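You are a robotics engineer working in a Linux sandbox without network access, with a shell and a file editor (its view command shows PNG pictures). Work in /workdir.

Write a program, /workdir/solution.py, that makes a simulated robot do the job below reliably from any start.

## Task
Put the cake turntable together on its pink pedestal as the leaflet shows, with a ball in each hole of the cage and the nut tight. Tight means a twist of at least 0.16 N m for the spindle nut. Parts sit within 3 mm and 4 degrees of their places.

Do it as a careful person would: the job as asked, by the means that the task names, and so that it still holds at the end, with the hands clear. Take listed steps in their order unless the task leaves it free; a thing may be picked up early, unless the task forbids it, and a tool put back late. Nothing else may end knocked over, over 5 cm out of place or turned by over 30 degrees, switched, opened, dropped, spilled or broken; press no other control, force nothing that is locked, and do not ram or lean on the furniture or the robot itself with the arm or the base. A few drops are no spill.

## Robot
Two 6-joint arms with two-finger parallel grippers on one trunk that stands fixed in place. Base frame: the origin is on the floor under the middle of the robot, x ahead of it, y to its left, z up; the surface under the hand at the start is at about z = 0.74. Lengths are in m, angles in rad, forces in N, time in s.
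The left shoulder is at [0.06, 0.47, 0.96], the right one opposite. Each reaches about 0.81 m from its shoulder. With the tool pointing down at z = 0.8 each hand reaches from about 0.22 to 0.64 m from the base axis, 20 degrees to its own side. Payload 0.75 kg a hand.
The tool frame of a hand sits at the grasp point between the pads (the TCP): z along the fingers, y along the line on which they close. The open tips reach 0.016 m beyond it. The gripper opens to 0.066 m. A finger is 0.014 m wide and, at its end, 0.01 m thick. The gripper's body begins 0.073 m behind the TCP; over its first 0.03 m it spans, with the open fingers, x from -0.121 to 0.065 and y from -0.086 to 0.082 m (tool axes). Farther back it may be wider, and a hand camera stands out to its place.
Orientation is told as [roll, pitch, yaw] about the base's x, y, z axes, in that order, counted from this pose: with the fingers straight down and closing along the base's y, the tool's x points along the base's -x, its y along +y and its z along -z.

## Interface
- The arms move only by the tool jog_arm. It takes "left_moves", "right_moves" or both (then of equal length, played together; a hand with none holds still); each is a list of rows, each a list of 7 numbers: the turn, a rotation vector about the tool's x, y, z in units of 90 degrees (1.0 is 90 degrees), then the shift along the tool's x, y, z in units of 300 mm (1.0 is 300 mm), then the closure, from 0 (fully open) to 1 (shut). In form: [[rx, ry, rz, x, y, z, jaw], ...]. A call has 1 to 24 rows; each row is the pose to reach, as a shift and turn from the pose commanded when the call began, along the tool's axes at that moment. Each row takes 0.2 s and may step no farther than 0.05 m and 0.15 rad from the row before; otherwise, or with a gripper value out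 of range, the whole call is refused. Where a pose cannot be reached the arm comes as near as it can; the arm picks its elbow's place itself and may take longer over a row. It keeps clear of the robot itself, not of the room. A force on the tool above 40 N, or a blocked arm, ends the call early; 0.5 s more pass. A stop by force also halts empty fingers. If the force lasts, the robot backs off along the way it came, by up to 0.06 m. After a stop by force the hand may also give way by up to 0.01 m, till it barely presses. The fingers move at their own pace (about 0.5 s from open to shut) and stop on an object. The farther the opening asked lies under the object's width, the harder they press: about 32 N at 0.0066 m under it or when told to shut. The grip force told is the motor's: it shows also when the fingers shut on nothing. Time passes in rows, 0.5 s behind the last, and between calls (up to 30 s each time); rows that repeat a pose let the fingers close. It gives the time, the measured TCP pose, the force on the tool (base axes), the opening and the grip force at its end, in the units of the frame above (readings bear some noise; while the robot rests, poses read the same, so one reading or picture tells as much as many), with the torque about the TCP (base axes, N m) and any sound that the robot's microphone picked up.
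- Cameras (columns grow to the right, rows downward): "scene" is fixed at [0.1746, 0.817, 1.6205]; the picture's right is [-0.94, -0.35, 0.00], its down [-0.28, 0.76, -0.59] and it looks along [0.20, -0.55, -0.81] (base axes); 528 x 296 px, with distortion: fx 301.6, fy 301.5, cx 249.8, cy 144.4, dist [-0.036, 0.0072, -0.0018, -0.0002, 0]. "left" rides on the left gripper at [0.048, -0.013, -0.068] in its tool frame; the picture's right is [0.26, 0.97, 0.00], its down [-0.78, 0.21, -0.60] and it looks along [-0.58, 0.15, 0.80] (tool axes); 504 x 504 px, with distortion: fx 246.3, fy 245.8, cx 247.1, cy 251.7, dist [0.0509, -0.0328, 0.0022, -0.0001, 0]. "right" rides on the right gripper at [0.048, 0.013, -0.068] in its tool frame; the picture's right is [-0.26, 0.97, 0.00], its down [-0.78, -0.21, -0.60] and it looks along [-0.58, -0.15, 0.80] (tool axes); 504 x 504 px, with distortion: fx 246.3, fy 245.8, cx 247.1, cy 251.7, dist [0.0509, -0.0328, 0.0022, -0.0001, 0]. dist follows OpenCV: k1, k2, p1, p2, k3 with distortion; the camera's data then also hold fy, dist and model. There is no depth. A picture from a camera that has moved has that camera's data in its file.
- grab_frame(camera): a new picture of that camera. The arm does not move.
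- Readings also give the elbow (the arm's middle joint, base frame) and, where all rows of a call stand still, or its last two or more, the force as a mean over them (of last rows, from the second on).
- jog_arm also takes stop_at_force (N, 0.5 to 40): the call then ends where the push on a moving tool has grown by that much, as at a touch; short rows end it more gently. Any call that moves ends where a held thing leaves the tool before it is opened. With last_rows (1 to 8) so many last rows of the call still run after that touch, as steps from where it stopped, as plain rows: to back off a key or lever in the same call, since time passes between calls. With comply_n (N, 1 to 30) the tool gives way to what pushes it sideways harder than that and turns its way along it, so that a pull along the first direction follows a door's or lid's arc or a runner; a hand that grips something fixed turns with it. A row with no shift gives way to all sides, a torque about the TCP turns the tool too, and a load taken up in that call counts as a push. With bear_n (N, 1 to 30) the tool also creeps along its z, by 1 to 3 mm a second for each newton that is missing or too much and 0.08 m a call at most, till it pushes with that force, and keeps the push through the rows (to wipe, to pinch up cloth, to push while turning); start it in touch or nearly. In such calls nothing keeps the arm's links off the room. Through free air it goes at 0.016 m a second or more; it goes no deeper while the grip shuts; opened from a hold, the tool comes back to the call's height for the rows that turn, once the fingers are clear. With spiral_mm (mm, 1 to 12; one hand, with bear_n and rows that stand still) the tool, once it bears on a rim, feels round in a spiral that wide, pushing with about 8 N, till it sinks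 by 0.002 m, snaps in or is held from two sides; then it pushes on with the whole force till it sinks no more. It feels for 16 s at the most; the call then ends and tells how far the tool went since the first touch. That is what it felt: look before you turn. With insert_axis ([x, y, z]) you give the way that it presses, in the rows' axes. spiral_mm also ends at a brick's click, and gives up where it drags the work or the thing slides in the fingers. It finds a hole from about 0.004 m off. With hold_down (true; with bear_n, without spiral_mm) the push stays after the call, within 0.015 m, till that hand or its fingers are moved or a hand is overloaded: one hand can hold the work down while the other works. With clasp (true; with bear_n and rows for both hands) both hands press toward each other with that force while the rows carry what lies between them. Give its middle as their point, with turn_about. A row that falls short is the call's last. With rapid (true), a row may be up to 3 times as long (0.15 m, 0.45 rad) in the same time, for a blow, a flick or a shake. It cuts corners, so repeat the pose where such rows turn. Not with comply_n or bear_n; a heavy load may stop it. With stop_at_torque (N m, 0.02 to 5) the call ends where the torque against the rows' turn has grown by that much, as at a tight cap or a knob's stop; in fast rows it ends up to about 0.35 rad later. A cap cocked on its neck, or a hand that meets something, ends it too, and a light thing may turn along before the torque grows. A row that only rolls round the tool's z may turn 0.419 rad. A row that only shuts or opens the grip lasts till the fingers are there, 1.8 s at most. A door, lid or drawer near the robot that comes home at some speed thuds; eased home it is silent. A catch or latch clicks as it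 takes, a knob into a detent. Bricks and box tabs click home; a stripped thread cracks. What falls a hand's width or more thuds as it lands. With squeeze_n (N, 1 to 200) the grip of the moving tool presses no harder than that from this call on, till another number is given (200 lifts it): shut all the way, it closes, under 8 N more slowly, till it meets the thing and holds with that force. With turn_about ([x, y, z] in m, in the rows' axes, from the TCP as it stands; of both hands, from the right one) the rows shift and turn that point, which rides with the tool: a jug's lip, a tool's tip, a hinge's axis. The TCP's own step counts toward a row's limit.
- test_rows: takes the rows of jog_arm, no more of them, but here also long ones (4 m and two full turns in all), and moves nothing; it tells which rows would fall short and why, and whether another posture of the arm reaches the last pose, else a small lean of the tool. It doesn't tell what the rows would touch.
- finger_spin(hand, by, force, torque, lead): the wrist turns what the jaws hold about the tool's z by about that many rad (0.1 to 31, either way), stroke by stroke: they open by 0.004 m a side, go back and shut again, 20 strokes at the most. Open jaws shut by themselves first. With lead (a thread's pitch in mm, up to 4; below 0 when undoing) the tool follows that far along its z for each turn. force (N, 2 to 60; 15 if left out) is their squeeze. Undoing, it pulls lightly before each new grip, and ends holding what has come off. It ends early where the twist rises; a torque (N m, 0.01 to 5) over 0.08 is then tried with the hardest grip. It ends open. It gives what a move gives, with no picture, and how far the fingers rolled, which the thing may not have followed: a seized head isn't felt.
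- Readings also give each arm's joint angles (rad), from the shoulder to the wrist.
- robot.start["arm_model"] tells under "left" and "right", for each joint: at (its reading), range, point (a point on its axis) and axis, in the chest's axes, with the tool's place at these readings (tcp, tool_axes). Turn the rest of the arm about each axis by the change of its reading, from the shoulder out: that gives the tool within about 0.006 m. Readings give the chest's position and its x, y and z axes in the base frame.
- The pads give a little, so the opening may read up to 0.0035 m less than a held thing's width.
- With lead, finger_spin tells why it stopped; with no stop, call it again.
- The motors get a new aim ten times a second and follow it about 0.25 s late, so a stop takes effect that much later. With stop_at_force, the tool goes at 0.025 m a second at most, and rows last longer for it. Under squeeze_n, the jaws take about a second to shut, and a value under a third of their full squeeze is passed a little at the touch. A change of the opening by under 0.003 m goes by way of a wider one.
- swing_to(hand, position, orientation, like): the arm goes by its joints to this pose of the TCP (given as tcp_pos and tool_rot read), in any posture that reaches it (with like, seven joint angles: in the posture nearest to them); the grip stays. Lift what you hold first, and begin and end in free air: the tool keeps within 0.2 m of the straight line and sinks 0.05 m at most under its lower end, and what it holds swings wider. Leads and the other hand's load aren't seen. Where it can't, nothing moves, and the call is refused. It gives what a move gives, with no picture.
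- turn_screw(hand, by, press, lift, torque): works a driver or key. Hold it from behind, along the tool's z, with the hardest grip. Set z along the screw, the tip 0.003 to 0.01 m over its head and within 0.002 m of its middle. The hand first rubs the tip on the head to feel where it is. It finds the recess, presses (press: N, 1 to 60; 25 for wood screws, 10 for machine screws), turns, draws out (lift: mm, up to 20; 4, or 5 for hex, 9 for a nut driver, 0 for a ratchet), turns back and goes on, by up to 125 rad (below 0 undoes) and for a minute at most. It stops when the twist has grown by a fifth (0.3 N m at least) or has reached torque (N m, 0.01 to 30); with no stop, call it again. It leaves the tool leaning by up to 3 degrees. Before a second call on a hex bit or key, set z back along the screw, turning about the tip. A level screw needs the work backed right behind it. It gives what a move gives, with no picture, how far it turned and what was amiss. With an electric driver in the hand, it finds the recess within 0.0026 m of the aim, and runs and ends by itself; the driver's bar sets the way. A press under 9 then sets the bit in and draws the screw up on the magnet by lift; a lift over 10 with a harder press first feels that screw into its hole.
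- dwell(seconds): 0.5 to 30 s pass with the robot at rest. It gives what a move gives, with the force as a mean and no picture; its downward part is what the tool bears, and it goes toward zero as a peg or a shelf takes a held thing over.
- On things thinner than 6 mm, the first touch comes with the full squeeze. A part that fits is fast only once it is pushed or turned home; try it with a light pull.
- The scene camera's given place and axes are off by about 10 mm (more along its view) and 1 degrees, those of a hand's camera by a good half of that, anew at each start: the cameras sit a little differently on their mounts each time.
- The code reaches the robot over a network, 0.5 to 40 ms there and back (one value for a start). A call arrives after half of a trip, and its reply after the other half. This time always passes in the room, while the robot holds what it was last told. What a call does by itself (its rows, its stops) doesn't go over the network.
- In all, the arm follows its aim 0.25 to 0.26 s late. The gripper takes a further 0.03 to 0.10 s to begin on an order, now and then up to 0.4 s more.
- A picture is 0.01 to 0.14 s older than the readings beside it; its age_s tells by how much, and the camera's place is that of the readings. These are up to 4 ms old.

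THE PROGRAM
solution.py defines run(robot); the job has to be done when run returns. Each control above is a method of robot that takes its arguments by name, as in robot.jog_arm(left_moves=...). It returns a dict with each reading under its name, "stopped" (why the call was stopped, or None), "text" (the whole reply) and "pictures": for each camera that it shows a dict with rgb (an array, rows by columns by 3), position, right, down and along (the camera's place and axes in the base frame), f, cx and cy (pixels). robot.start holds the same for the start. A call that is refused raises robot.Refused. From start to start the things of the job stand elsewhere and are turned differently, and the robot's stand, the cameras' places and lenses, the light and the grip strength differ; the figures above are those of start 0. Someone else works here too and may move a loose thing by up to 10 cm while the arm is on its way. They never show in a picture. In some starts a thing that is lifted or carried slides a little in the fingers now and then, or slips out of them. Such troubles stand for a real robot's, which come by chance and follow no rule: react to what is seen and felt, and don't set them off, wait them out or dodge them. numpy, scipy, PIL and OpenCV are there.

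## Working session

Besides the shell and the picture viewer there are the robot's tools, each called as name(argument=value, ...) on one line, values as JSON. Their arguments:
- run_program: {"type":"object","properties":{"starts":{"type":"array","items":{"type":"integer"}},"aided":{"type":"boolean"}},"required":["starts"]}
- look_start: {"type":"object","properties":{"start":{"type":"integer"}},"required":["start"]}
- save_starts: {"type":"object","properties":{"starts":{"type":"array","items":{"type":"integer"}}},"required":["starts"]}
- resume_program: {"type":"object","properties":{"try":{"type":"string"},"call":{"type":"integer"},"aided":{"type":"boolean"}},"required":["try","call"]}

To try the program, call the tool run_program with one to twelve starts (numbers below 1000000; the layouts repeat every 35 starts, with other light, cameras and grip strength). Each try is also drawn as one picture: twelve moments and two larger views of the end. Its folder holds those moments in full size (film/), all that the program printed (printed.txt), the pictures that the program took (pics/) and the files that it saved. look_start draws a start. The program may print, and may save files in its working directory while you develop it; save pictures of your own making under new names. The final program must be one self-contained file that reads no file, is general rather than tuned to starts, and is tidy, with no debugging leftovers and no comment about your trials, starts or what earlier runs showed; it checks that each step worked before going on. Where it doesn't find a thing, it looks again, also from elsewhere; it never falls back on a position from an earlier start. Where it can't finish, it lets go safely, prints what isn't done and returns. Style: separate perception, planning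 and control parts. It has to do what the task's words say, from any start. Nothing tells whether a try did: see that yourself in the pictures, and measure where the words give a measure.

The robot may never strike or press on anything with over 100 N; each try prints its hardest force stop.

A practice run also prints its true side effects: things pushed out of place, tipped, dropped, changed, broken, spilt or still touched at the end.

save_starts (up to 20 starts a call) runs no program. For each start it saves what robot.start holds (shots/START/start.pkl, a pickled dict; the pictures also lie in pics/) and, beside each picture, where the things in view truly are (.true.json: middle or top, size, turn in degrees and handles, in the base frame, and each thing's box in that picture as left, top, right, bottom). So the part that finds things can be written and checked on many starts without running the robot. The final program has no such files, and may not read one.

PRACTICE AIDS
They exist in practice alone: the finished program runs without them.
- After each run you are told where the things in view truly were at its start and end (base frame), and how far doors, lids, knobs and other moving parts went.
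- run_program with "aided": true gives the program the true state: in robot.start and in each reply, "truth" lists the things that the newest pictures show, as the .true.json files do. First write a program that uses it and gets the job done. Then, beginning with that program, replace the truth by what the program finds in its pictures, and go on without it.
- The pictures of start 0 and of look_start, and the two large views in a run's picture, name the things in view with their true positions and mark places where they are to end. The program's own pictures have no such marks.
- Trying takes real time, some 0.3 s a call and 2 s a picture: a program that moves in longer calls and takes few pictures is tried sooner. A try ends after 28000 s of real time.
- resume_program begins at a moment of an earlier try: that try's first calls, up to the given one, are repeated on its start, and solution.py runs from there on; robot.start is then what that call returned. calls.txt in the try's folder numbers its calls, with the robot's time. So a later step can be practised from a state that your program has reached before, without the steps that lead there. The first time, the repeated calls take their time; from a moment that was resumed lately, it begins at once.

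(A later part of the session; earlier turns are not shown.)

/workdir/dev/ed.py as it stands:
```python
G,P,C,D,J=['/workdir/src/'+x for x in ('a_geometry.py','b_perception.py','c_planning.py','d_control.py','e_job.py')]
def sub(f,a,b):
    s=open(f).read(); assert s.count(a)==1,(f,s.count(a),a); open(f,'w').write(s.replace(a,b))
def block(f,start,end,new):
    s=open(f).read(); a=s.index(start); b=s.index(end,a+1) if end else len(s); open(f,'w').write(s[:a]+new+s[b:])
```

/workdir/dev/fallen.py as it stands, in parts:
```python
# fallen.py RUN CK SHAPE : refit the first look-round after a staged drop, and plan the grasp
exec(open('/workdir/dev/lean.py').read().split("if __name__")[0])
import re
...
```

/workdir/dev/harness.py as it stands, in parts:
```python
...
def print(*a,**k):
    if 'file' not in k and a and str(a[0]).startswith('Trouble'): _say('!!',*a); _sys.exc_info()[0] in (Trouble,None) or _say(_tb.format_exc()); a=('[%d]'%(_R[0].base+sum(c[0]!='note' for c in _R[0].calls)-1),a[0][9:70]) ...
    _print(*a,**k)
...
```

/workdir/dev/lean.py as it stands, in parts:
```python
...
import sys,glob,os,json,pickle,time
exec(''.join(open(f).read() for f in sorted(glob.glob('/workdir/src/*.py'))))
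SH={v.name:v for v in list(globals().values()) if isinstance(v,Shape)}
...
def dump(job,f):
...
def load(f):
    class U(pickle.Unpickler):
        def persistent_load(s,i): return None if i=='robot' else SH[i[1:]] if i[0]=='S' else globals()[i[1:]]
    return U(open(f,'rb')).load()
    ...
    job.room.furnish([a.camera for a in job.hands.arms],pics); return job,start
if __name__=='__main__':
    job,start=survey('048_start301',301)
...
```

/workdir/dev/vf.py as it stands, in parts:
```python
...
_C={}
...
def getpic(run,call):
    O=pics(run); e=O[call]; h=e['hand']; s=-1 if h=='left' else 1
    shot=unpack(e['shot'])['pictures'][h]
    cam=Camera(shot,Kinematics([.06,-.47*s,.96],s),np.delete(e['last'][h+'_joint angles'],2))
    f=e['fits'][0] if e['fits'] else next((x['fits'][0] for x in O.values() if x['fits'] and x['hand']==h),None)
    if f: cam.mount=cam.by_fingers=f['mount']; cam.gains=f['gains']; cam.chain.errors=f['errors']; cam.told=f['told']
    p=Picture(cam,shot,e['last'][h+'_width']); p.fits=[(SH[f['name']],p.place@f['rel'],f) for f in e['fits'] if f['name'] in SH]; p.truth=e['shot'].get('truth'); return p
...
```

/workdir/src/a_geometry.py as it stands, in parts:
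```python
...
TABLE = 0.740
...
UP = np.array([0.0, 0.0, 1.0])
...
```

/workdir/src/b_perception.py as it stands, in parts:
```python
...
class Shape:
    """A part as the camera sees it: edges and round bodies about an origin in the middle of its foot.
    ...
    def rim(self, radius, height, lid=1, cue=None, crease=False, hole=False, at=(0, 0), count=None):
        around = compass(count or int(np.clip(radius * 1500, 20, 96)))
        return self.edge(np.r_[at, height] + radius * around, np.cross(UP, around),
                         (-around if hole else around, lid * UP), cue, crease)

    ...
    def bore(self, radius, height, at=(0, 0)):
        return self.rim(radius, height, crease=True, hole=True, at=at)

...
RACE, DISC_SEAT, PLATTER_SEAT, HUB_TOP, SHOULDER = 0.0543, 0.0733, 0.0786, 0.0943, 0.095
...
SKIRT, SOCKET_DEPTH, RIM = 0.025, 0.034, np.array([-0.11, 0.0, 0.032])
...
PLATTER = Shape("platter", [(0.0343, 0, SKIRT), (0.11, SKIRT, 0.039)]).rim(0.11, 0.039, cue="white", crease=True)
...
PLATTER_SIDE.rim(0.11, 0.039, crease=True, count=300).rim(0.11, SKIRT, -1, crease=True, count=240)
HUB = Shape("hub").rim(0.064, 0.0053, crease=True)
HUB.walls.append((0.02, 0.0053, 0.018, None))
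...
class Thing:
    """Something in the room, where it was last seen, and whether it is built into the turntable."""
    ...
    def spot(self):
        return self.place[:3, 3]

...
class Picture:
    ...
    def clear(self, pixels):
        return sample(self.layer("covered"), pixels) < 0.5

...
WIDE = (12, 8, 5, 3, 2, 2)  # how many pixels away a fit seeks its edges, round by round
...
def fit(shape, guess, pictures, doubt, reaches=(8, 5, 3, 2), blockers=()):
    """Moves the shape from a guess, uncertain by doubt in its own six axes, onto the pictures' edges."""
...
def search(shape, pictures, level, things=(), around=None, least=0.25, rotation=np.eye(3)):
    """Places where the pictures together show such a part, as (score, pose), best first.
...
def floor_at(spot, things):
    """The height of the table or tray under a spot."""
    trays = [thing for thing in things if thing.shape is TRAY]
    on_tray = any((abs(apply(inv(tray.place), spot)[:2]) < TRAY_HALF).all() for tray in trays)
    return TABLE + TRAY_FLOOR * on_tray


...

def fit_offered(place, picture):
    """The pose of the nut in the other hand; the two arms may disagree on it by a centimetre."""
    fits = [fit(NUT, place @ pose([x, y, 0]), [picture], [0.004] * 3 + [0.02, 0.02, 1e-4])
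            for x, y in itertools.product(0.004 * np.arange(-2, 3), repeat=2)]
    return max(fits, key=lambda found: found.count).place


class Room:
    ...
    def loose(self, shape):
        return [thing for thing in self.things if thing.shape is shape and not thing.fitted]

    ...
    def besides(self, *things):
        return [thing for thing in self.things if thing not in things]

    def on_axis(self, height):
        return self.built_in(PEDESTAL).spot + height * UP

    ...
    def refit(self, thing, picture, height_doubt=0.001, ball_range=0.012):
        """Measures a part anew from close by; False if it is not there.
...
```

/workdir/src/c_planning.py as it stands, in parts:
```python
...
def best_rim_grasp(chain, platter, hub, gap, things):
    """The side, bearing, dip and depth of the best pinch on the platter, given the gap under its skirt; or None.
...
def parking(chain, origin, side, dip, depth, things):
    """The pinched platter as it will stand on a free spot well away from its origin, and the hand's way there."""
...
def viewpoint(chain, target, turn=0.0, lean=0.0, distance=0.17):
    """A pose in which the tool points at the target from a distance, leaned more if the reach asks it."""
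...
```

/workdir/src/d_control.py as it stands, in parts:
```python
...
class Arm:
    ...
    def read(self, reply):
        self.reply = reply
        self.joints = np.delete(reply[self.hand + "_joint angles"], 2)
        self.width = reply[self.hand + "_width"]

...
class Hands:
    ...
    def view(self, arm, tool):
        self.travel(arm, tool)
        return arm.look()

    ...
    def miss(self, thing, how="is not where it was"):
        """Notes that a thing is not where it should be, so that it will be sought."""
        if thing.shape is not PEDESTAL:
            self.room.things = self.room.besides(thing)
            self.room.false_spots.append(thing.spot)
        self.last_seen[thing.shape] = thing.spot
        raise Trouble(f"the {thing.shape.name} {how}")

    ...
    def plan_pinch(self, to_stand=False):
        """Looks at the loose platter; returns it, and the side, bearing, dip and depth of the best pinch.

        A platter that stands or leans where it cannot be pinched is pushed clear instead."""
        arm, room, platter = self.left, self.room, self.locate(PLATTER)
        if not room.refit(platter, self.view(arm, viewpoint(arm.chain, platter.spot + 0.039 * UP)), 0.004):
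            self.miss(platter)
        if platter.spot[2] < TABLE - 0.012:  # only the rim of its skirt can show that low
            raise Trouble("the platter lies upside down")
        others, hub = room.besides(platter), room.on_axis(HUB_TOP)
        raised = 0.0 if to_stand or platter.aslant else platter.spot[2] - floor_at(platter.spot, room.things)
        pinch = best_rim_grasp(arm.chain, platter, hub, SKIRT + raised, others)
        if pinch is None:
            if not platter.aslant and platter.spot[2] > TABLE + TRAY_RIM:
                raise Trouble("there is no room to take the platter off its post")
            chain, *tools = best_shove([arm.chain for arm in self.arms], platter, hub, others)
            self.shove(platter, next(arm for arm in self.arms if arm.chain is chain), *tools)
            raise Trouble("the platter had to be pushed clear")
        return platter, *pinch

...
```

View /workdir/view/a.png

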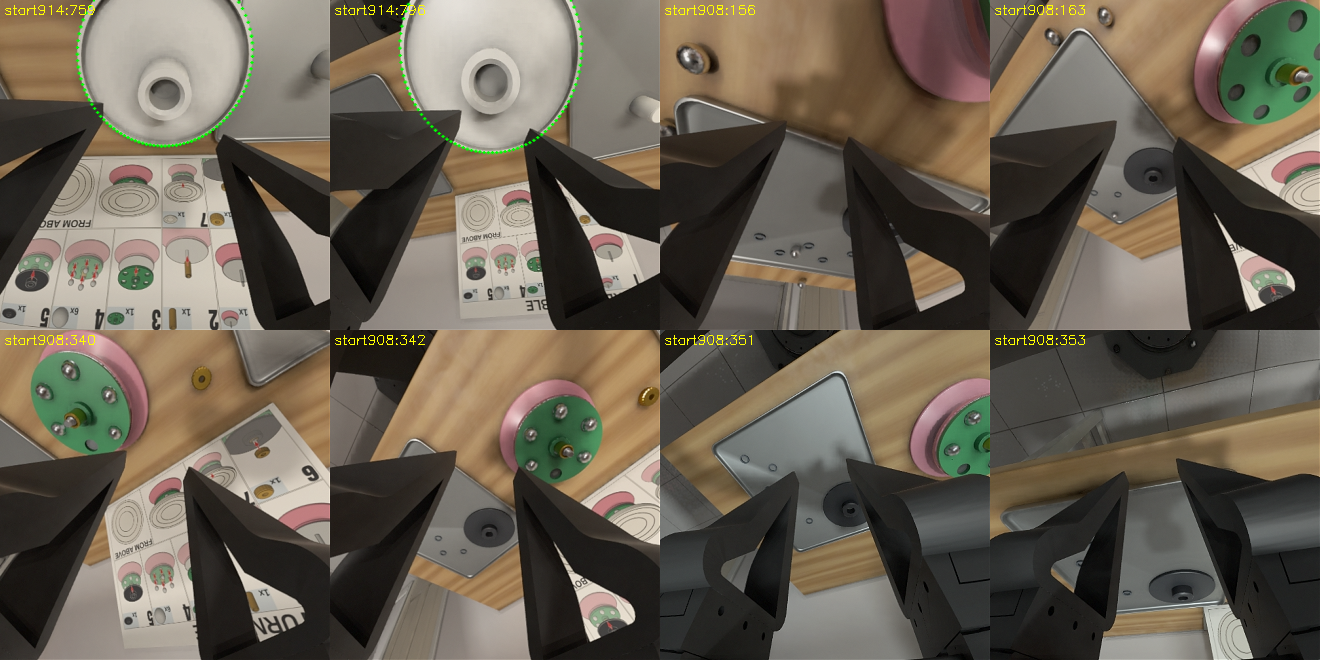

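```bash
cd /workdir; export OMP_NUM_THREADS=1 OPENBLAS_NUM_THREADS=1
cat > /tmp/e.py <<'EOF'
from ed import *
sub(P,'''HUB = Shape("hub")''','''UNDERSIDE = Shape("platter's underside").rim(0.0343, 0.039 + SKIRT, crease=True).bore(0.0205, 0.039 + SKIRT)
HUB = Shape("hub")''')
sub(P,'''def fit_offered(''','''def upside_down(platter, picture):
    """Whether the socket stands up from the middle of the platter; its rim looks alike either way."""
    return fit(UNDERSIDE, platter.place, [picture], [0.003] * 3 + [1e-4] * 3).share > 0.55


def fit_offered(''')
sub(D,'''        if not room.refit(platter, self.view(arm, viewpoint(arm.chain, platter.spot + 0.039 * UP)), 0.004):
            self.miss(platter)
        if platter.spot[2] < TABLE - 0.012:  # only the rim of its skirt can show that low
''','''        picture = self.view(arm, viewpoint(arm.chain, platter.spot + PLATTER.height * UP))
        if not room.refit(platter, picture, 0.004):
            self.miss(platter)
        if upside_down(platter, picture):
''')
EOF
PYTHONPATH=dev:$PYTHONPATH python3 /tmp/e.py
cat > /tmp/u.py <<'EOF'
from vf import *
import re,glob,vf
for run in sorted(glob.glob('/workdir/runs/05[34]_*'))+sorted(glob.glob('/workdir/runs/046_*')):
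    run=run.split('/')[-1]; out=[]
    calls=[int(l.split()[0]) for l in open(f'/workdir/runs/{run}/dev.txt') if re.search(r'\d+   fit platter \[',l)]
    for c in list(dict.fromkeys(calls))[:4]:
        try: p=getpic(run,c)
        except KeyError: continue
        f=[x for x in p.fits if x[0].name=='platter']
        if f and f[0][2]['share']>.45: out.append((c,round(fit(UNDERSIDE,f[0][1],[p],[.003]*3+[1e-4]*3).share,2)))
    print(run,out); vf._C.clear()
EOF
PYTHONPATH=dev:$PYTHONPATH python3 /tmp/u.py
```

```text
053_start900 [(710, 0.1), (738, 0.11), (754, 0.14), (790, 0.1)]
053_start901 [(691, 0.12), (722, 0.49), (724, 0.49), (726, 0.48)]
053_start902 [(680, 0.11), (711, 0.67), (713, 0.65), (715, 0.63)]
053_start903 [(757, 0.11), (788, 0.72), (790, 0.73), (792, 0.74)]
053_start904 []
053_start905 [(717, 0.11), (748, 0.37), (750, 0.35), (752, 0.4)]
053_start906 [(742, 0.1)]
053_start907 [(725, 0.11), (758, 0.12), (760, 0.1), (762, 0.12)]
053_start908 [(724, 0.1), (754, 0.15), (769, 0.1), (803, 0.12)]
053_start909 [(643, 0.1), (670, 0.16), (672, 0.17), (674, 0.2)]
053_start910 [(661, 0.11), (703, 0.51), (705, 0.41), (707, 0.49)]
053_start911 [(709, 0.1), (737, 0.1), (754, 0.15), (770, 0.17)]
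054_start900 [(706, 0.16), (754, 0.19), (786, 0.16)]
054_start907 [(662, 0.11), (712, 0.74), (714, 0.8), (716, 0.81)]
054_start908 [(512, 0.1)]
054_start909 [(616, 0.1)]
054_start911 [(650, 0.1), (678, 0.12), (694, 0.12), (727, 0.15)]
054_start912 [(604, 0.1), (635, 0.12), (662, 0.02)]
054_start913 [(649, 0.11), (679, 0.17), (710, 0.11)]
054_start914 [(689, 0.11), (759, 0.52), (796, 0.83)]
054_start915 [(661, 0.11), (690, 0.11), (723, 0.09)]
054_start916 [(680, 0.14)]
054_start917 [(675, 0.11), (707, 0.17), (740, 0.12)]
054_start918 [(689, 0.11), (719, 0.32)]
046_start270 [(658, 0.11), (691, 0.11)]
046_start271 [(608, 0.11), (649, 0.21)]
046_start272 [(601, 0.11), (651, 0.1)]
046_start273 [(562, 0.11), (600, 0.33)]
046_start274 [(661, 0.12), (694, 0.17)]
046_start275 [(596, 0.1), (634, 0.11)]
046_start276 [(654, 0.11), (690, 0.11)]
046_start277 [(606, 0.11), (643, 0.1)]
046_start278 [(608, 0.11), (642, 0.14)]
046_start279 [(616, 0.11), (648, 0.14)]
046_start280 [(616, 0.11), (649, 0.16)]
046_start281 [(602, 0.12), (635, 0.16)]
```

```bash
cd /workdir; export OMP_NUM_THREADS=1 OPENBLAS_NUM_THREADS=1
cat > /tmp/u0.py <<'EOF'
from vf import *
import re,glob,vf,pickle
S=[]
for run in sorted(glob.glob('/workdir/runs/05[34]_*'))+sorted(glob.glob('/workdir/runs/046_*')):
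    run=run.split('/')[-1]
    calls=[int(l.split()[0]) for l in open(f'/workdir/runs/{run}/dev.txt') if re.search(r'\d+   fit platter \[',l)]
    for c in list(dict.fromkeys(calls))[:3]:
        try: p=getpic(run,c)
        except KeyError: continue
        f=[x for x in p.fits if x[0].name=='platter']
        if f and f[0][2]['share']>.45: pl=f[0][1]; p.fits=None; S.append((run[2:3]+run[-3:]+':%d'%c,p,pl))
    vf._C.clear()
pickle.dump(S,open('/tmp/under.pkl','wb'))
EOF
PYTHONPATH=dev:$PYTHONPATH python3 /tmp/u0.py
cat > /tmp/u1.py <<'EOF'
from vf import *
import pickle
S=pickle.load(open('/tmp/under.pkl','rb'))
down={'3901:722','3901:724','3902:711','3902:713','3903:788','3903:790','3905:748','3905:750','3910:703','3910:705','4907:712','4907:714','4914:759','4914:796'}
for name,sh,d,re in (('a',UNDERSIDE,.003,(8,5,3,2)),('b',UNDERSIDE,.008,WIDE),('c',Shape('x').bore(.0205,.064),.006,WIDE),('d',Shape('x').rim(.0343,.064,crease=True,count=40).rim(.0205,.064,crease=True,hole=True,count=60),.008,(16,*WIDE))):
    r={k:fit(sh,pl,[p],[d]*3+[1e-4]*3,re).share for k,p,pl in S}
    print(name,'down',sorted(round(r[k],2) for k in r if k in down),'up',sorted((round(r[k],2),k) for k in r if k not in down)[-5:])
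EOF
PYTHONPATH=dev:$PYTHONPATH python3 /tmp/u1.py
```

```text
a down [0.35, 0.37, 0.41, 0.49, 0.49, 0.51, 0.52, 0.65, 0.67, 0.72, 0.73, 0.74, 0.8] up [(0.17, '6274:694'), (0.19, '4900:754'), (0.21, '6271:649'), (0.32, '4918:719'), (0.33, '6273:600')]
b down [0.41, 0.44, 0.44, 0.47, 0.49, 0.49, 0.51, 0.65, 0.67, 0.72, 0.72, 0.77, 0.8] up [(0.21, '6278:642'), (0.22, '3911:754'), (0.25, '6271:649'), (0.31, '6273:600'), (0.47, '4918:719')]
c down [0.97, 0.97, 0.97, 0.97, 1.0, 1.0, 1.0, 1.0, 1.0, 1.0, 1.0, 1.0, 1.0] up [(0.17, '6275:634'), (0.2, '6278:642'), (0.27, '6274:694'), (0.3, '6273:600'), (0.97, '4918:719')]
d down [0.65, 0.66, 0.66, 0.66, 0.66, 0.66, 0.66, 0.67, 0.68, 0.71, 0.73, 0.8, 0.8] up [(0.17, '6274:694'), (0.18, '6271:649'), (0.18, '6278:642'), (0.32, '6273:600'), (0.64, '4918:719')]
```

```bash
cd /workdir; export OMP_NUM_THREADS=1 OPENBLAS_NUM_THREADS=1
cat > /tmp/e.py <<'EOF'
from ed import *
sub(P,'''UNDERSIDE = Shape("platter's underside").rim(0.0343, 0.039 + SKIRT, crease=True).bore(0.0205, 0.039 + SKIRT)''','''UPTURNED_SOCKET = Shape("upturned socket").bore(0.0205, PLATTER.height + SKIRT)''')
sub(P,'''    return fit(UNDERSIDE, platter.place, [picture], [0.003] * 3 + [1e-4] * 3).share > 0.55''','''    found = fit(UPTURNED_SOCKET, platter.place, [picture], [0.006] * 3 + [1e-4] * 3, WIDE)
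    return found.share > 0.75 and found.count > 15''')
EOF
PYTHONPATH=dev:$PYTHONPATH python3 /tmp/e.py
cat > /tmp/u2.py <<'EOF'
from vf import *
import pickle
S=pickle.load(open('/tmp/under.pkl','rb'))
print([k for k,p,pl in S if upside_down(Thing(PLATTER,pl),p)],len(S))
EOF
PYTHONPATH=dev:$PYTHONPATH python3 /tmp/u2.py
cat > /tmp/pk.py <<'EOF'
import sys
src=open('/workdir/dev/lean.py').read().split("if __name__")[0]
old=sys.argv[1]=='old'
exec(src.replace('/workdir/src/','/workdir/old/src_ctx13/') if old else src)
for run in ['043_start234','054_start908']+['046_start%d'%k for k in range(270,282)]:
    job=load(f'/workdir/runs/{run}/ck9.pkl'); room=job.room; p=room.loose(PLATTER)[0]; ch=job.hands.left.chain; oth=room.besides(p); hub=room.on_axis(HUB_TOP)
    g2=best_rim_grasp(ch,p.spot if old else p,hub,SKIRT+p.spot[2]-floor_at(p.spot,room.things),oth)
    g=best_rim_grasp(ch,p.spot if old else p,hub,SKIRT,oth)
    try: s,way=parking(ch,p.spot,g[0],g[2],g[3],oth); s=(s if old else s.spot).round(3)
    except Exception as e: s=e
    print(run[-3:],np.round(g2,2),g and np.round(g,2),s)
EOF
python3 /tmp/pk.py old > /tmp/o.txt & python3 /tmp/pk.py new > /tmp/n.txt; wait; diff /tmp/o.txt /tmp/n.txt && cat /tmp/n.txt;  SZ=300 NC=2 PYTHONPATH=dev:$PYTHONPATH python3 dev/vf.py 054_start918:719 054_start913:679
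```

```text
['3901:722', '3901:724', '3902:711', '3902:713', '3903:788', '3903:790', '3905:748', '3905:750', '3910:703', '3910:705', '4907:712', '4907:714', '4914:759', '4918:719'] 82
234 [-1.   -1.34  0.45  0.03] [-1.   -1.34  0.45  0.03] [0.34  0.66  0.744]
908 [-1.   -0.73  0.35  0.04] [-1.   -0.88  0.25  0.04] there is no room to set the platter aside
270 [-1.   -0.53  0.25  0.04] [-1.   -0.53  0.25  0.04] there is no room to set the platter aside
271 [-1.   -0.97  0.45  0.02] [-1.   -0.97  0.5   0.02] [0.51 0.45 0.74]
272 [-1.   -0.09  0.45  0.03] [-1.   -0.09  0.45  0.03] [0.34  0.65  0.744]
273 [-1.   -1.02  0.4   0.04] [-1.   -1.17  0.25  0.04] there is no room to set the platter aside
274 [-1.   -0.7   0.3   0.04] [-1.   -0.85  0.25  0.04] there is no room to set the platter aside
275 [-1.   -0.65  0.3   0.04] [-1.   -0.8   0.25  0.04] there is no room to set the platter aside
276 [-1.   -0.42  0.25  0.04] [-1.   -0.42  0.25  0.04] there is no room to set the platter aside
277 [1.   1.23 0.55 0.02] [1.   1.23 0.5  0.02] [0.36  0.53  0.744]
278 [-1.   -0.73  0.35  0.04] [-1.   -0.73  0.3   0.04] there is no room to set the platter aside
279 [1.   1.38 0.45 0.03] [1.   1.38 0.45 0.03] [0.35  0.54  0.744]
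280 [-1.   -0.43  0.25  0.04] [-1.   -0.43  0.25  0.04] there is no room to set the platter aside
281 [-1.   -0.43  0.25  0.04] [-1.   -0.43  0.25  0.04] there is no room to set the platter aside
```

View /workdir/view/a.png

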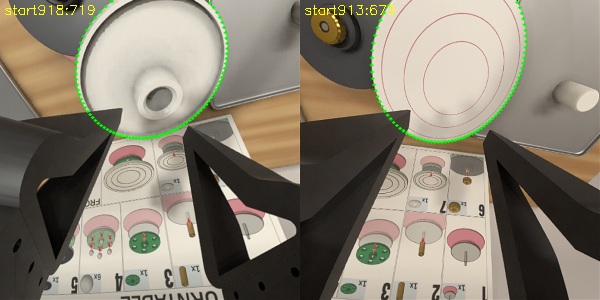

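```bash
cd /workdir; export OMP_NUM_THREADS=1 OPENBLAS_NUM_THREADS=1
sed -i 's/return found.share > 0.75 and found.count > 15/return found.share > 0.75 and found.count > 10/' src/b_perception.py; PYTHONPATH=dev:$PYTHONPATH python3 /tmp/u2.py
awk 'length>120' src/*.py; cat src/*.py > solution.py; cp solution.py old/final_055.py; python3 -m pyflakes solution.py 2>&1 | head; (cd /tmp; python3 -c "import sys; sys.path.insert(0,'/workdir'); import solution")
```

```text
['3901:722', '3901:724', '3902:711', '3902:713', '3903:788', '3903:790', '3905:748', '3905:750', '3910:703', '3910:705', '4907:712', '4907:714', '4914:759', '4918:719'] 82
python3.13: No module named pyflakes
```

run_program(starts=[306,307,308,309,310,311,312,313,314,315,316,317])

```text
start 306: the program ran to its end; ended at 999 s after 637 calls; force stops 0; side effects: none; picture: runs/055_start306/film.png
truly, at the start (base frame, m): turntable pedestal middle [0.38, 0.278, 0.794], turned -114.0 degrees; brass bush middle [0.349, 0.42, 0.761], turned 122.0 degrees; ball cage middle [0.394, 0.056, 0.753], turned 86.0 degrees; steel ball middle [0.324, -0.21, 0.749], turned -94.0 degrees; steel ball middle [0.471, -0.208, 0.749], turned 23.0 degrees; steel ball middle [0.453, -0.075, 0.753], turned 23.0 degrees; steel ball middle [0.592, 0.258, 0.749], turned -95.0 degrees; steel ball middle [0.613, -0.046, 0.753], turned -140.0 degrees; steel ball middle [0.406, -0.193, 0.749], turned 97.0 degrees; bearing disc middle [0.54, 0.06, 0.754], turned -90.0 degrees; turntable platter middle [0.369, 0.605, 0.763], turned 171.0 degrees; spindle nut middle [0.541, 0.594, 0.75], turned -44.0 degrees; bearing tray middle [0.46, 0.005, 0.746], turned -90.0 degrees
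truly, at the end (base frame, m): turntable pedestal middle [0.379, 0.277, 0.794], turned -113.0 degrees; ball cage middle [0.379, 0.277, 0.804], turned 107.0 degrees; steel ball middle [0.347, 0.243, 0.804], turned 73.0 degrees; bearing disc middle [0.379, 0.277, 0.824], turned -117.0 degrees; turntable platter middle [0.38, 0.277, 0.839], turned 152.0 degrees; platter tray middle [0.449, 0.63, 0.772], turned -87.0 degrees
The turntable is together.

start 307: the program ran to its end; ended at 1018 s after 663 calls; force stops 0; side effects: none; picture: runs/055_start307/film.png
truly, at the start (base frame, m): turntable pedestal middle [0.486, 0.357, 0.794], turned -84.0 degrees; brass bush middle [0.607, 0.343, 0.761], turned -74.0 degrees; ball cage middle [0.38, 0.11, 0.753], turned -90.0 degrees; steel ball middle [0.535, -0.049, 0.753], turned -107.0 degrees; steel ball middle [0.488, -0.058, 0.753], turned 22.0 degrees; steel ball middle [0.421, -0.145, 0.749], turned 138.0 degrees; steel ball middle [0.364, 0.283, 0.749], turned 87.0 degrees; steel ball middle [0.546, 0.001, 0.756], turned 8.0 degrees; steel ball middle [0.58, -0.047, 0.753], turned -110.0 degrees; bearing disc middle [0.556, 0.109, 0.754], turned 167.0 degrees; turntable platter middle [0.406, 0.772, 0.763], turned 170.0 degrees; spindle nut middle [0.314, 0.494, 0.746], turned -87.0 degrees; bearing tray middle [0.46, 0.055, 0.746], turned -90.0 degrees; platter tray middle [0.454, 0.682, 0.772], turned -89.0 degrees; turntable leaflet middle [0.742, 0.36, 0.873], turned -90.0 degrees
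truly, at the end (base frame, m): turntable pedestal middle [0.488, 0.356, 0.794], turned -84.0 degrees; turntable platter middle [0.489, 0.356, 0.839], turned 119.0 degrees; platter tray middle [0.454, 0.682, 0.772], turned -89.0 degrees
The turntable is together.

start 308: the program ran to its end; ended at 1099 s after 687 calls; force stops 0; side effects: none; picture: runs/055_start308/film.png
truly, at the start (base frame, m): turntable pedestal middle [0.324, 0.068, 0.794], turned -14.0 degrees; brass bush middle [0.502, 0.186, 0.761], turned 18.0 degrees; ball cage middle [0.37, -0.199, 0.753], turned -92.0 degrees; steel ball middle [0.464, 0.034, 0.749], turned -166.0 degrees; steel ball middle [0.263, -0.082, 0.749], turned 16.0 degrees; steel ball middle [0.525, -0.02, 0.749], turned -77.0 degrees; steel ball middle [0.484, -0.306, 0.753], turned 61.0 degrees; steel ball middle [0.544, -0.354, 0.753], turned 35.0 degrees; steel ball middle [0.579, -0.017, 0.749], turned 175.0 degrees; bearing disc middle [0.53, -0.206, 0.754], turned -92.0 degrees; turntable platter middle [0.491, 0.369, 0.789], turned -88.0 degrees; spindle nut middle [0.342, 0.429, 0.75], turned 106.0 degrees; bearing tray middle [0.448, -0.257, 0.746], turned -92.0 degrees; platter tray middle [0.446, 0.367, 0.772], turned -88.0 degrees; turntable leaflet middle [0.744, 0.047, 0.873], turned -89.0 degrees
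truly, at the end (base frame, m): turntable pedestal middle [0.325, 0.066, 0.794], turned -14.0 degrees; ball cage middle [0.324, 0.066, 0.804], turned -114.0 degrees; steel ball middle [0.305, 0.023, 0.804], turned 102.0 degrees; bearing disc middle [0.325, 0.066, 0.824], turned -54.0 degrees; turntable platter middle [0.325, 0.066, 0.839], turned -132.0 degrees; platter tray middle [0.442, 0.371, 0.772], turned -88.0 degrees; bearing tray middle [0.448, -0.257, 0.746], turned -92.0 degrees
The turntable is together.

start 309: the program ran to its end; ended at 1154 s after 703 calls; force stops 0; side effects: none; picture: runs/055_start309/film.png
truly, at the start (base frame, m): turntable pedestal middle [0.401, 0.139, 0.794], turned 5.0 degrees; brass bush middle [0.352, 0.506, 0.765], turned 140.0 degrees; ball cage middle [0.38, -0.09, 0.753], turned -90.0 degrees; steel ball middle [0.542, -0.305, 0.749], turned -98.0 degrees; steel ball middle [0.277, -0.09, 0.749], turned 104.0 degrees; steel ball middle [0.46, -0.273, 0.753], turned 125.0 degrees; steel ball middle [0.324, -0.345, 0.749], turned -112.0 degrees; steel ball middle [0.272, -0.147, 0.749], turned -73.0 degrees; steel ball middle [0.448, 0.013, 0.749], turned -157.0 degrees; bearing disc middle [0.555, -0.104, 0.754], turned 5.0 degrees; turntable platter middle [0.489, 0.458, 0.789], turned -90.0 degrees; spindle nut middle [0.527, 0.185, 0.746], turned -154.0 degrees; bearing tray middle [0.46, -0.145, 0.746], turned -90.0 degrees; turntable leaflet middle [0.742, 0.16, 0.873], turned -90.0 degrees
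truly, at the end (base frame, m): turntable pedestal middle [0.402, 0.138, 0.794], turned 5.0 degrees; ball cage middle [0.403, 0.138, 0.804], turned -91.0 degrees; turntable platter middle [0.403, 0.138, 0.839], turned -128.0 degrees; platter tray middle [0.439, 0.462, 0.772], turned -90.0 degrees; bearing tray middle [0.46, -0.145, 0.746], turned -90.0 degrees
The turntable is together.

start 310: the program ran to its end; ended at 1057 s after 663 calls; force stops 0; side effects: none; picture: runs/055_start310/film.png
truly, at the start (base frame, m): turntable pedestal middle [0.39, 0.14, 0.794], turned -163.0 degrees; brass bush middle [0.35, 0.555, 0.765], turned -56.0 degrees; ball cage middle [0.38, -0.09, 0.753], turned -90.0 degrees; steel ball middle [0.331, -0.329, 0.749], turned 86.0 degrees; steel ball middle [0.269, -0.225, 0.749], turned -26.0 degrees; steel ball middle [0.685, -0.194, 0.749], turned -86.0 degrees; steel ball middle [0.404, 0.049, 0.749], turned -168.0 degrees; steel ball middle [0.57, 0.125, 0.749], turned 114.0 degrees; steel ball middle [0.548, -0.237, 0.753], turned -84.0 degrees; bearing disc middle [0.54, -0.09, 0.754], turned -90.0 degrees; turntable platter middle [0.505, 0.465, 0.789], turned -90.0 degrees; spindle nut middle [0.528, 0.246, 0.746], turned -94.0 degrees; bearing tray middle [0.46, -0.145, 0.746], turned -90.0 degrees
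truly, at the end (base frame, m): turntable pedestal middle [0.391, 0.139, 0.794], turned -163.0 degrees; turntable platter middle [0.393, 0.139, 0.839], turned -136.0 degrees; platter tray middle [0.454, 0.469, 0.772], turned -90.0 degrees; bearing tray middle [0.46, -0.145, 0.746], turned -90.0 degrees
The turntable is together.

start 311: the program ran to its end; ended at 1118 s after 701 calls; force stops 0; side effects: none; picture: runs/055_start311/film.png
truly, at the start (base frame, m): turntable pedestal middle [0.444, 0.29, 0.794], turned 1.0 degrees; brass bush middle [0.365, 0.451, 0.765], turned -74.0 degrees; ball cage middle [0.38, 0.01, 0.753], turned -90.0 degrees; steel ball middle [0.575, -0.195, 0.749], turned 32.0 degrees; steel ball middle [0.264, -0.054, 0.749], turned -101.0 degrees; steel ball middle [0.496, -0.256, 0.749], turned -2.0 degrees; steel ball middle [0.387, -0.227, 0.749], turned -135.0 degrees; steel ball middle [0.554, -0.068, 0.753], turned -132.0 degrees; steel ball middle [0.417, -0.105, 0.753], turned 137.0 degrees; bearing disc middle [0.54, 0.01, 0.754], turned -90.0 degrees; turntable platter middle [0.505, 0.565, 0.789], turned -90.0 degrees; spindle nut middle [0.283, 0.323, 0.746], turned -86.0 degrees; bearing tray middle [0.46, -0.045, 0.746], turned -90.0 degrees
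truly, at the end (base frame, m): turntable pedestal middle [0.444, 0.29, 0.794], turned 1.0 degrees; turntable platter middle [0.445, 0.289, 0.839], turned -129.0 degrees; platter tray middle [0.457, 0.566, 0.772], turned -90.0 degrees
Trouble: the fingers met something beside the ball.
Trouble: the disc is not where it was.
The turntable is together.

start 312: the program ran to its end; ended at 1250 s after 743 calls; force stops 0; side effects: none; picture: runs/055_start312/film.png
truly, at the start (base frame, m): turntable pedestal middle [0.487, 0.266, 0.794], turned -8.0 degrees; brass bush middle [0.313, 0.352, 0.761], turned -105.0 degrees; ball cage middle [0.38, 0.06, 0.753], turned -90.0 degrees; steel ball middle [0.286, 0.186, 0.749], turned 26.0 degrees; steel ball middle [0.516, -0.114, 0.753], turned 142.0 degrees; steel ball middle [0.272, -0.149, 0.749], turned -31.0 degrees; steel ball middle [0.433, -0.192, 0.749], turned 115.0 degrees; steel ball middle [0.587, -0.113, 0.753], turned -23.0 degrees; steel ball middle [0.362, -0.115, 0.753], turned 141.0 degrees; bearing disc middle [0.55, 0.068, 0.754], turned 164.0 degrees; turntable platter middle [0.379, 0.684, 0.763], turned -29.0 degrees; spindle nut middle [0.316, 0.244, 0.746], turned -69.0 degrees; bearing tray middle [0.46, 0.005, 0.746], turned -90.0 degrees; platter tray middle [0.46, 0.615, 0.772], turned -90.0 degrees; turntable leaflet middle [0.742, 0.31, 0.873], turned -90.0 degrees
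truly, at the end (base frame, m): turntable pedestal middle [0.488, 0.266, 0.794], turned -8.0 degrees; turntable platter middle [0.489, 0.265, 0.839], turned -34.0 degrees; platter tray middle [0.46, 0.615, 0.772], turned -90.0 degrees
Trouble: the platter does not go over the hub.
Trouble: the platter does not go over the hub.
Trouble: the platter is not where it was.
The turntable is together.

start 313: the program ran to its end; ended at 1031 s after 649 calls; force stops 0; side effects: none; picture: runs/055_start313/film.png
truly, at the start (base frame, m): turntable pedestal middle [0.474, 0.146, 0.794], turned 175.0 degrees; brass bush middle [0.328, 0.499, 0.765], turned 29.0 degrees; ball cage middle [0.38, -0.09, 0.753], turned -90.0 degrees; steel ball middle [0.585, -0.257, 0.753], turned -108.0 degrees; steel ball middle [0.441, -0.21, 0.753], turned -106.0 degrees; steel ball middle [0.395, 0.018, 0.749], turned -164.0 degrees; steel ball middle [0.494, -0.353, 0.749], turned 40.0 degrees; steel ball middle [0.278, -0.046, 0.749], turned -65.0 degrees; steel ball middle [0.475, 0.005, 0.749], turned 169.0 degrees; bearing disc middle [0.54, -0.09, 0.754], turned -90.0 degrees; turntable platter middle [0.49, 0.493, 0.789], turned -92.0 degrees; spindle nut middle [0.55, 0.296, 0.746], turned -32.0 degrees; bearing tray middle [0.46, -0.145, 0.746], turned -90.0 degrees; turntable leaflet middle [0.742, 0.16, 0.873], turned -90.0 degrees
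truly, at the end (base frame, m): turntable pedestal middle [0.475, 0.146, 0.794], turned 175.0 degrees; turntable platter middle [0.475, 0.145, 0.839], turned -115.0 degrees; platter tray middle [0.441, 0.496, 0.772], turned -92.0 degrees
The turntable is together.

start 314: the program ran to its end; ended at 1074 s after 667 calls; force stops 0; side effects: none; picture: runs/055_start314/film.png
truly, at the start (base frame, m): turntable pedestal middle [0.485, 0.306, 0.794], turned 6.0 degrees; brass bush middle [0.429, 0.488, 0.765], turned -125.0 degrees; ball cage middle [0.38, 0.06, 0.753], turned -90.0 degrees; steel ball middle [0.315, -0.062, 0.753], turned -35.0 degrees; steel ball middle [0.367, 0.163, 0.749], turned 91.0 degrees; steel ball middle [0.398, -0.178, 0.749], turned 174.0 degrees; steel ball middle [0.42, -0.09, 0.754], turned -52.0 degrees; steel ball middle [0.277, -0.102, 0.749], turned -176.0 degrees; bearing disc middle [0.54, 0.06, 0.754], turned -90.0 degrees; turntable platter middle [0.394, 0.687, 0.763], turned -108.0 degrees; spindle nut middle [0.296, 0.239, 0.746], turned -178.0 degrees; bearing tray middle [0.46, 0.005, 0.746], turned -90.0 degrees; turntable leaflet middle [0.748, 0.291, 0.873], turned -90.0 degrees; platter tray middle [0.452, 0.599, 0.772], turned -92.0 degrees
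truly, at the end (base frame, m): turntable pedestal middle [0.485, 0.306, 0.794], turned 6.0 degrees; ball cage middle [0.486, 0.306, 0.804], turned -66.0 degrees; turntable platter middle [0.487, 0.305, 0.839], turned -102.0 degrees; platter tray middle [0.452, 0.599, 0.772], turned -92.0 degrees
Trouble: the platter is not where it was.
The turntable is together.

start 315: the program ran to its end; ended at 946 s after 621 calls; force stops 0; side effects: none; picture: runs/055_start315/film.png
truly, at the start (base frame, m): turntable pedestal middle [0.339, 0.259, 0.794], turned 121.0 degrees; brass bush middle [0.279, 0.496, 0.761], turned -35.0 degrees; ball cage middle [0.38, 0.01, 0.753], turned -90.0 degrees; steel ball middle [0.403, -0.073, 0.753], turned -52.0 degrees; steel ball middle [0.54, 0.161, 0.749], turned -116.0 degrees; steel ball middle [0.445, 0.112, 0.749], turned 119.0 degrees; steel ball middle [0.425, -0.061, 0.753], turned -113.0 degrees; steel ball middle [0.57, -0.13, 0.753], turned -156.0 degrees; steel ball middle [0.386, -0.168, 0.753], turned -80.0 degrees; bearing disc middle [0.54, 0.01, 0.754], turned -90.0 degrees; turntable platter middle [0.505, 0.565, 0.789], turned -90.0 degrees; spindle nut middle [0.338, 0.494, 0.75], turned -76.0 degrees; bearing tray middle [0.46, -0.045, 0.746], turned -90.0 degrees; turntable leaflet middle [0.742, 0.26, 0.873], turned -90.0 degrees; platter tray middle [0.46, 0.565, 0.772], turned -90.0 degrees
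truly, at the end (base frame, m): turntable pedestal middle [0.341, 0.258, 0.794], turned 121.0 degrees; ball cage middle [0.341, 0.258, 0.804], turned -71.0 degrees; turntable platter middle [0.341, 0.258, 0.839], turned -152.0 degrees; platter tray middle [0.458, 0.566, 0.772], turned -90.0 degrees
The turntable is together.

start 316: the program ran to its end; ended at 1145 s after 717 calls; force stops 3, the hardest at 46 N; side effects: none; picture: runs/055_start316/film.png
truly, at the start (base frame, m): turntable pedestal middle [0.395, 0.276, 0.794], turned 76.0 degrees; brass bush middle [0.537, 0.221, 0.761], turned 44.0 degrees; ball cage middle [0.4, 0.007, 0.753], turned 93.0 degrees; steel ball middle [0.475, 0.136, 0.749], turned 46.0 degrees; steel ball middle [0.274, 0.131, 0.749], turned 54.0 degrees; steel ball middle [0.367, -0.084, 0.753], turned 73.0 degrees; steel ball middle [0.473, -0.238, 0.749], turned 59.0 degrees; steel ball middle [0.312, -0.247, 0.749], turned -1.0 degrees; steel ball middle [0.574, 0.144, 0.749], turned -110.0 degrees; bearing disc middle [0.563, -0.014, 0.754], turned 6.0 degrees; turntable platter middle [0.49, 0.561, 0.789], turned -90.0 degrees; spindle nut middle [0.305, 0.444, 0.75], turned 151.0 degrees; bearing tray middle [0.46, -0.045, 0.746], turned -90.0 degrees; turntable leaflet middle [0.742, 0.26, 0.873], turned -90.0 degrees; platter tray middle [0.445, 0.56, 0.772], turned -90.0 degrees
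truly, at the end (base frame, m): turntable pedestal middle [0.474, 0.297, 0.794], turned 75.0 degrees; turntable platter middle [0.475, 0.296, 0.839], turned -111.0 degrees; platter tray middle [0.449, 0.567, 0.772], turned -90.0 degrees
Trouble: the pedestal is not where it was.
Trouble: the left arm stopped short (stopped in row 1 (left hand): the force on the tool passed its limit at 46 N (the readings are from after the stop); the commanded pose is now the measured one).
Trouble: the left arm stopped short (stopped in row 1 (left hand): the force on the tool passed its limit at 40 N (the readings are from after the stop); the commanded pose is now the measured one).
Trouble: the left arm stopped short (stopped in row 1 (left hand): the force on the tool passed its limit at 40 N (the readings are from after the stop); the commanded pose is now the measured one).
Trouble: the nut is not where it was.
The turntable is together.

start 317: the program ran to its end; ended at 922 s after 607 calls; force stops 0; side effects: none; picture: runs/055_start317/film.png
truly, at the start (base frame, m): turntable pedestal middle [0.463, 0.338, 0.794], turned -103.0 degrees; brass bush middle [0.285, 0.387, 0.761], turned -7.0 degrees; ball cage middle [0.38, 0.06, 0.753], turned -90.0 degrees; steel ball middle [0.423, -0.177, 0.749], turned -124.0 degrees; steel ball middle [0.491, 0.185, 0.749], turned 6.0 degrees; steel ball middle [0.262, 0.062, 0.749], turned -57.0 degrees; steel ball middle [0.302, -0.178, 0.749], turned 4.0 degrees; steel ball middle [0.462, -0.198, 0.749], turned -99.0 degrees; steel ball middle [0.426, 0.201, 0.749], turned 5.0 degrees; bearing disc middle [0.54, 0.06, 0.754], turned -90.0 degrees; turntable platter middle [0.417, 0.724, 0.763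], turned -107.0 degrees; spindle nut middle [0.318, 0.203, 0.746], turned 29.0 degrees; bearing tray middle [0.46, 0.005, 0.746], turned -90.0 degrees; turntable leaflet middle [0.742, 0.31, 0.873], turned -90.0 degrees
truly, at the end (base frame, m): turntable pedestal middle [0.464, 0.337, 0.794], turned -103.0 degrees; ball cage middle [0.464, 0.337, 0.804], turned -61.0 degrees; turntable platter middle [0.466, 0.337, 0.839], turned -129.0 degrees; platter tray middle [0.456, 0.628, 0.772], turned -89.0 degrees
The turntable is together.
```

```bash
cd /workdir; export OMP_NUM_THREADS=1 OPENBLAS_NUM_THREADS=1; cmp solution.py old/final_055.py && echo same; cat dev/verify.py; python3 dev/verify.py $(cd runs; ls -d 055_*)
```

```text
same
import sys,glob,os,cv2,numpy as np,json
# per try: last top view of the open cage, and last close view of the nut on the disc
def green(im):
    b,g,r=[im[...,i].astype(int) for i in range(3)]; return (g>1.35*r)&(g>1.15*b)&(g>35)
def brass(im):
    b,g,r=[im[...,i].astype(float) for i in range(3)]; return (b<.33*g)&(g>.62*r)&(r>50)
def crop(im,c,h,S):
    p=cv2.copyMakeBorder(im,h,h,h,h,0); return cv2.resize(p[int(c[1]):int(c[1])+2*h,int(c[0]):int(c[0])+2*h],(S,S),interpolation=cv2.INTER_CUBIC)
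tiles=[]; S=250
for run in sys.argv[1:]:
    fs=sorted(glob.glob(f'runs/{run}/pics/*_[lr]*.png'),key=lambda f:int(os.path.basename(f).split('_')[0])); cage=nut=None
    for f in fs:
        im=cv2.imread(f); j=json.load(open(f[:-3]+'json')); g=green(im); z=j['position'][2]
        if g.sum()>3500 and .985<z<1.04: cage=(f,im,np.median(np.argwhere(g),0)[::-1])
        m=brass(im); m[:150]=0; m[400:]=0; m[:,:170]=0; m[:,380:]=0
        if m.sum()>350 and .94<z<.985 and j['along'][2]<-.7: nut=(f,im,np.median(np.argwhere(m),0)[::-1])
    for t,h in ((cage,85),(nut,70)):
        im=crop(t[1],t[2],h,S) if t else np.zeros((S,S,3),np.uint8); im=np.uint8(255*(im/255.)**.75)
        cv2.putText(im,run[-3:]+' '+(os.path.basename(t[0])[:-4] if t else ''),(2,12),0,.45,(0,255,255),1); tiles.append(im)
tiles+=[0*tiles[0]]*(-len(tiles)%6)
cv2.imwrite('view/a.png',np.vstack([np.hstack(tiles[i:i+6]) for i in range(0,len(tiles),6)]))
```

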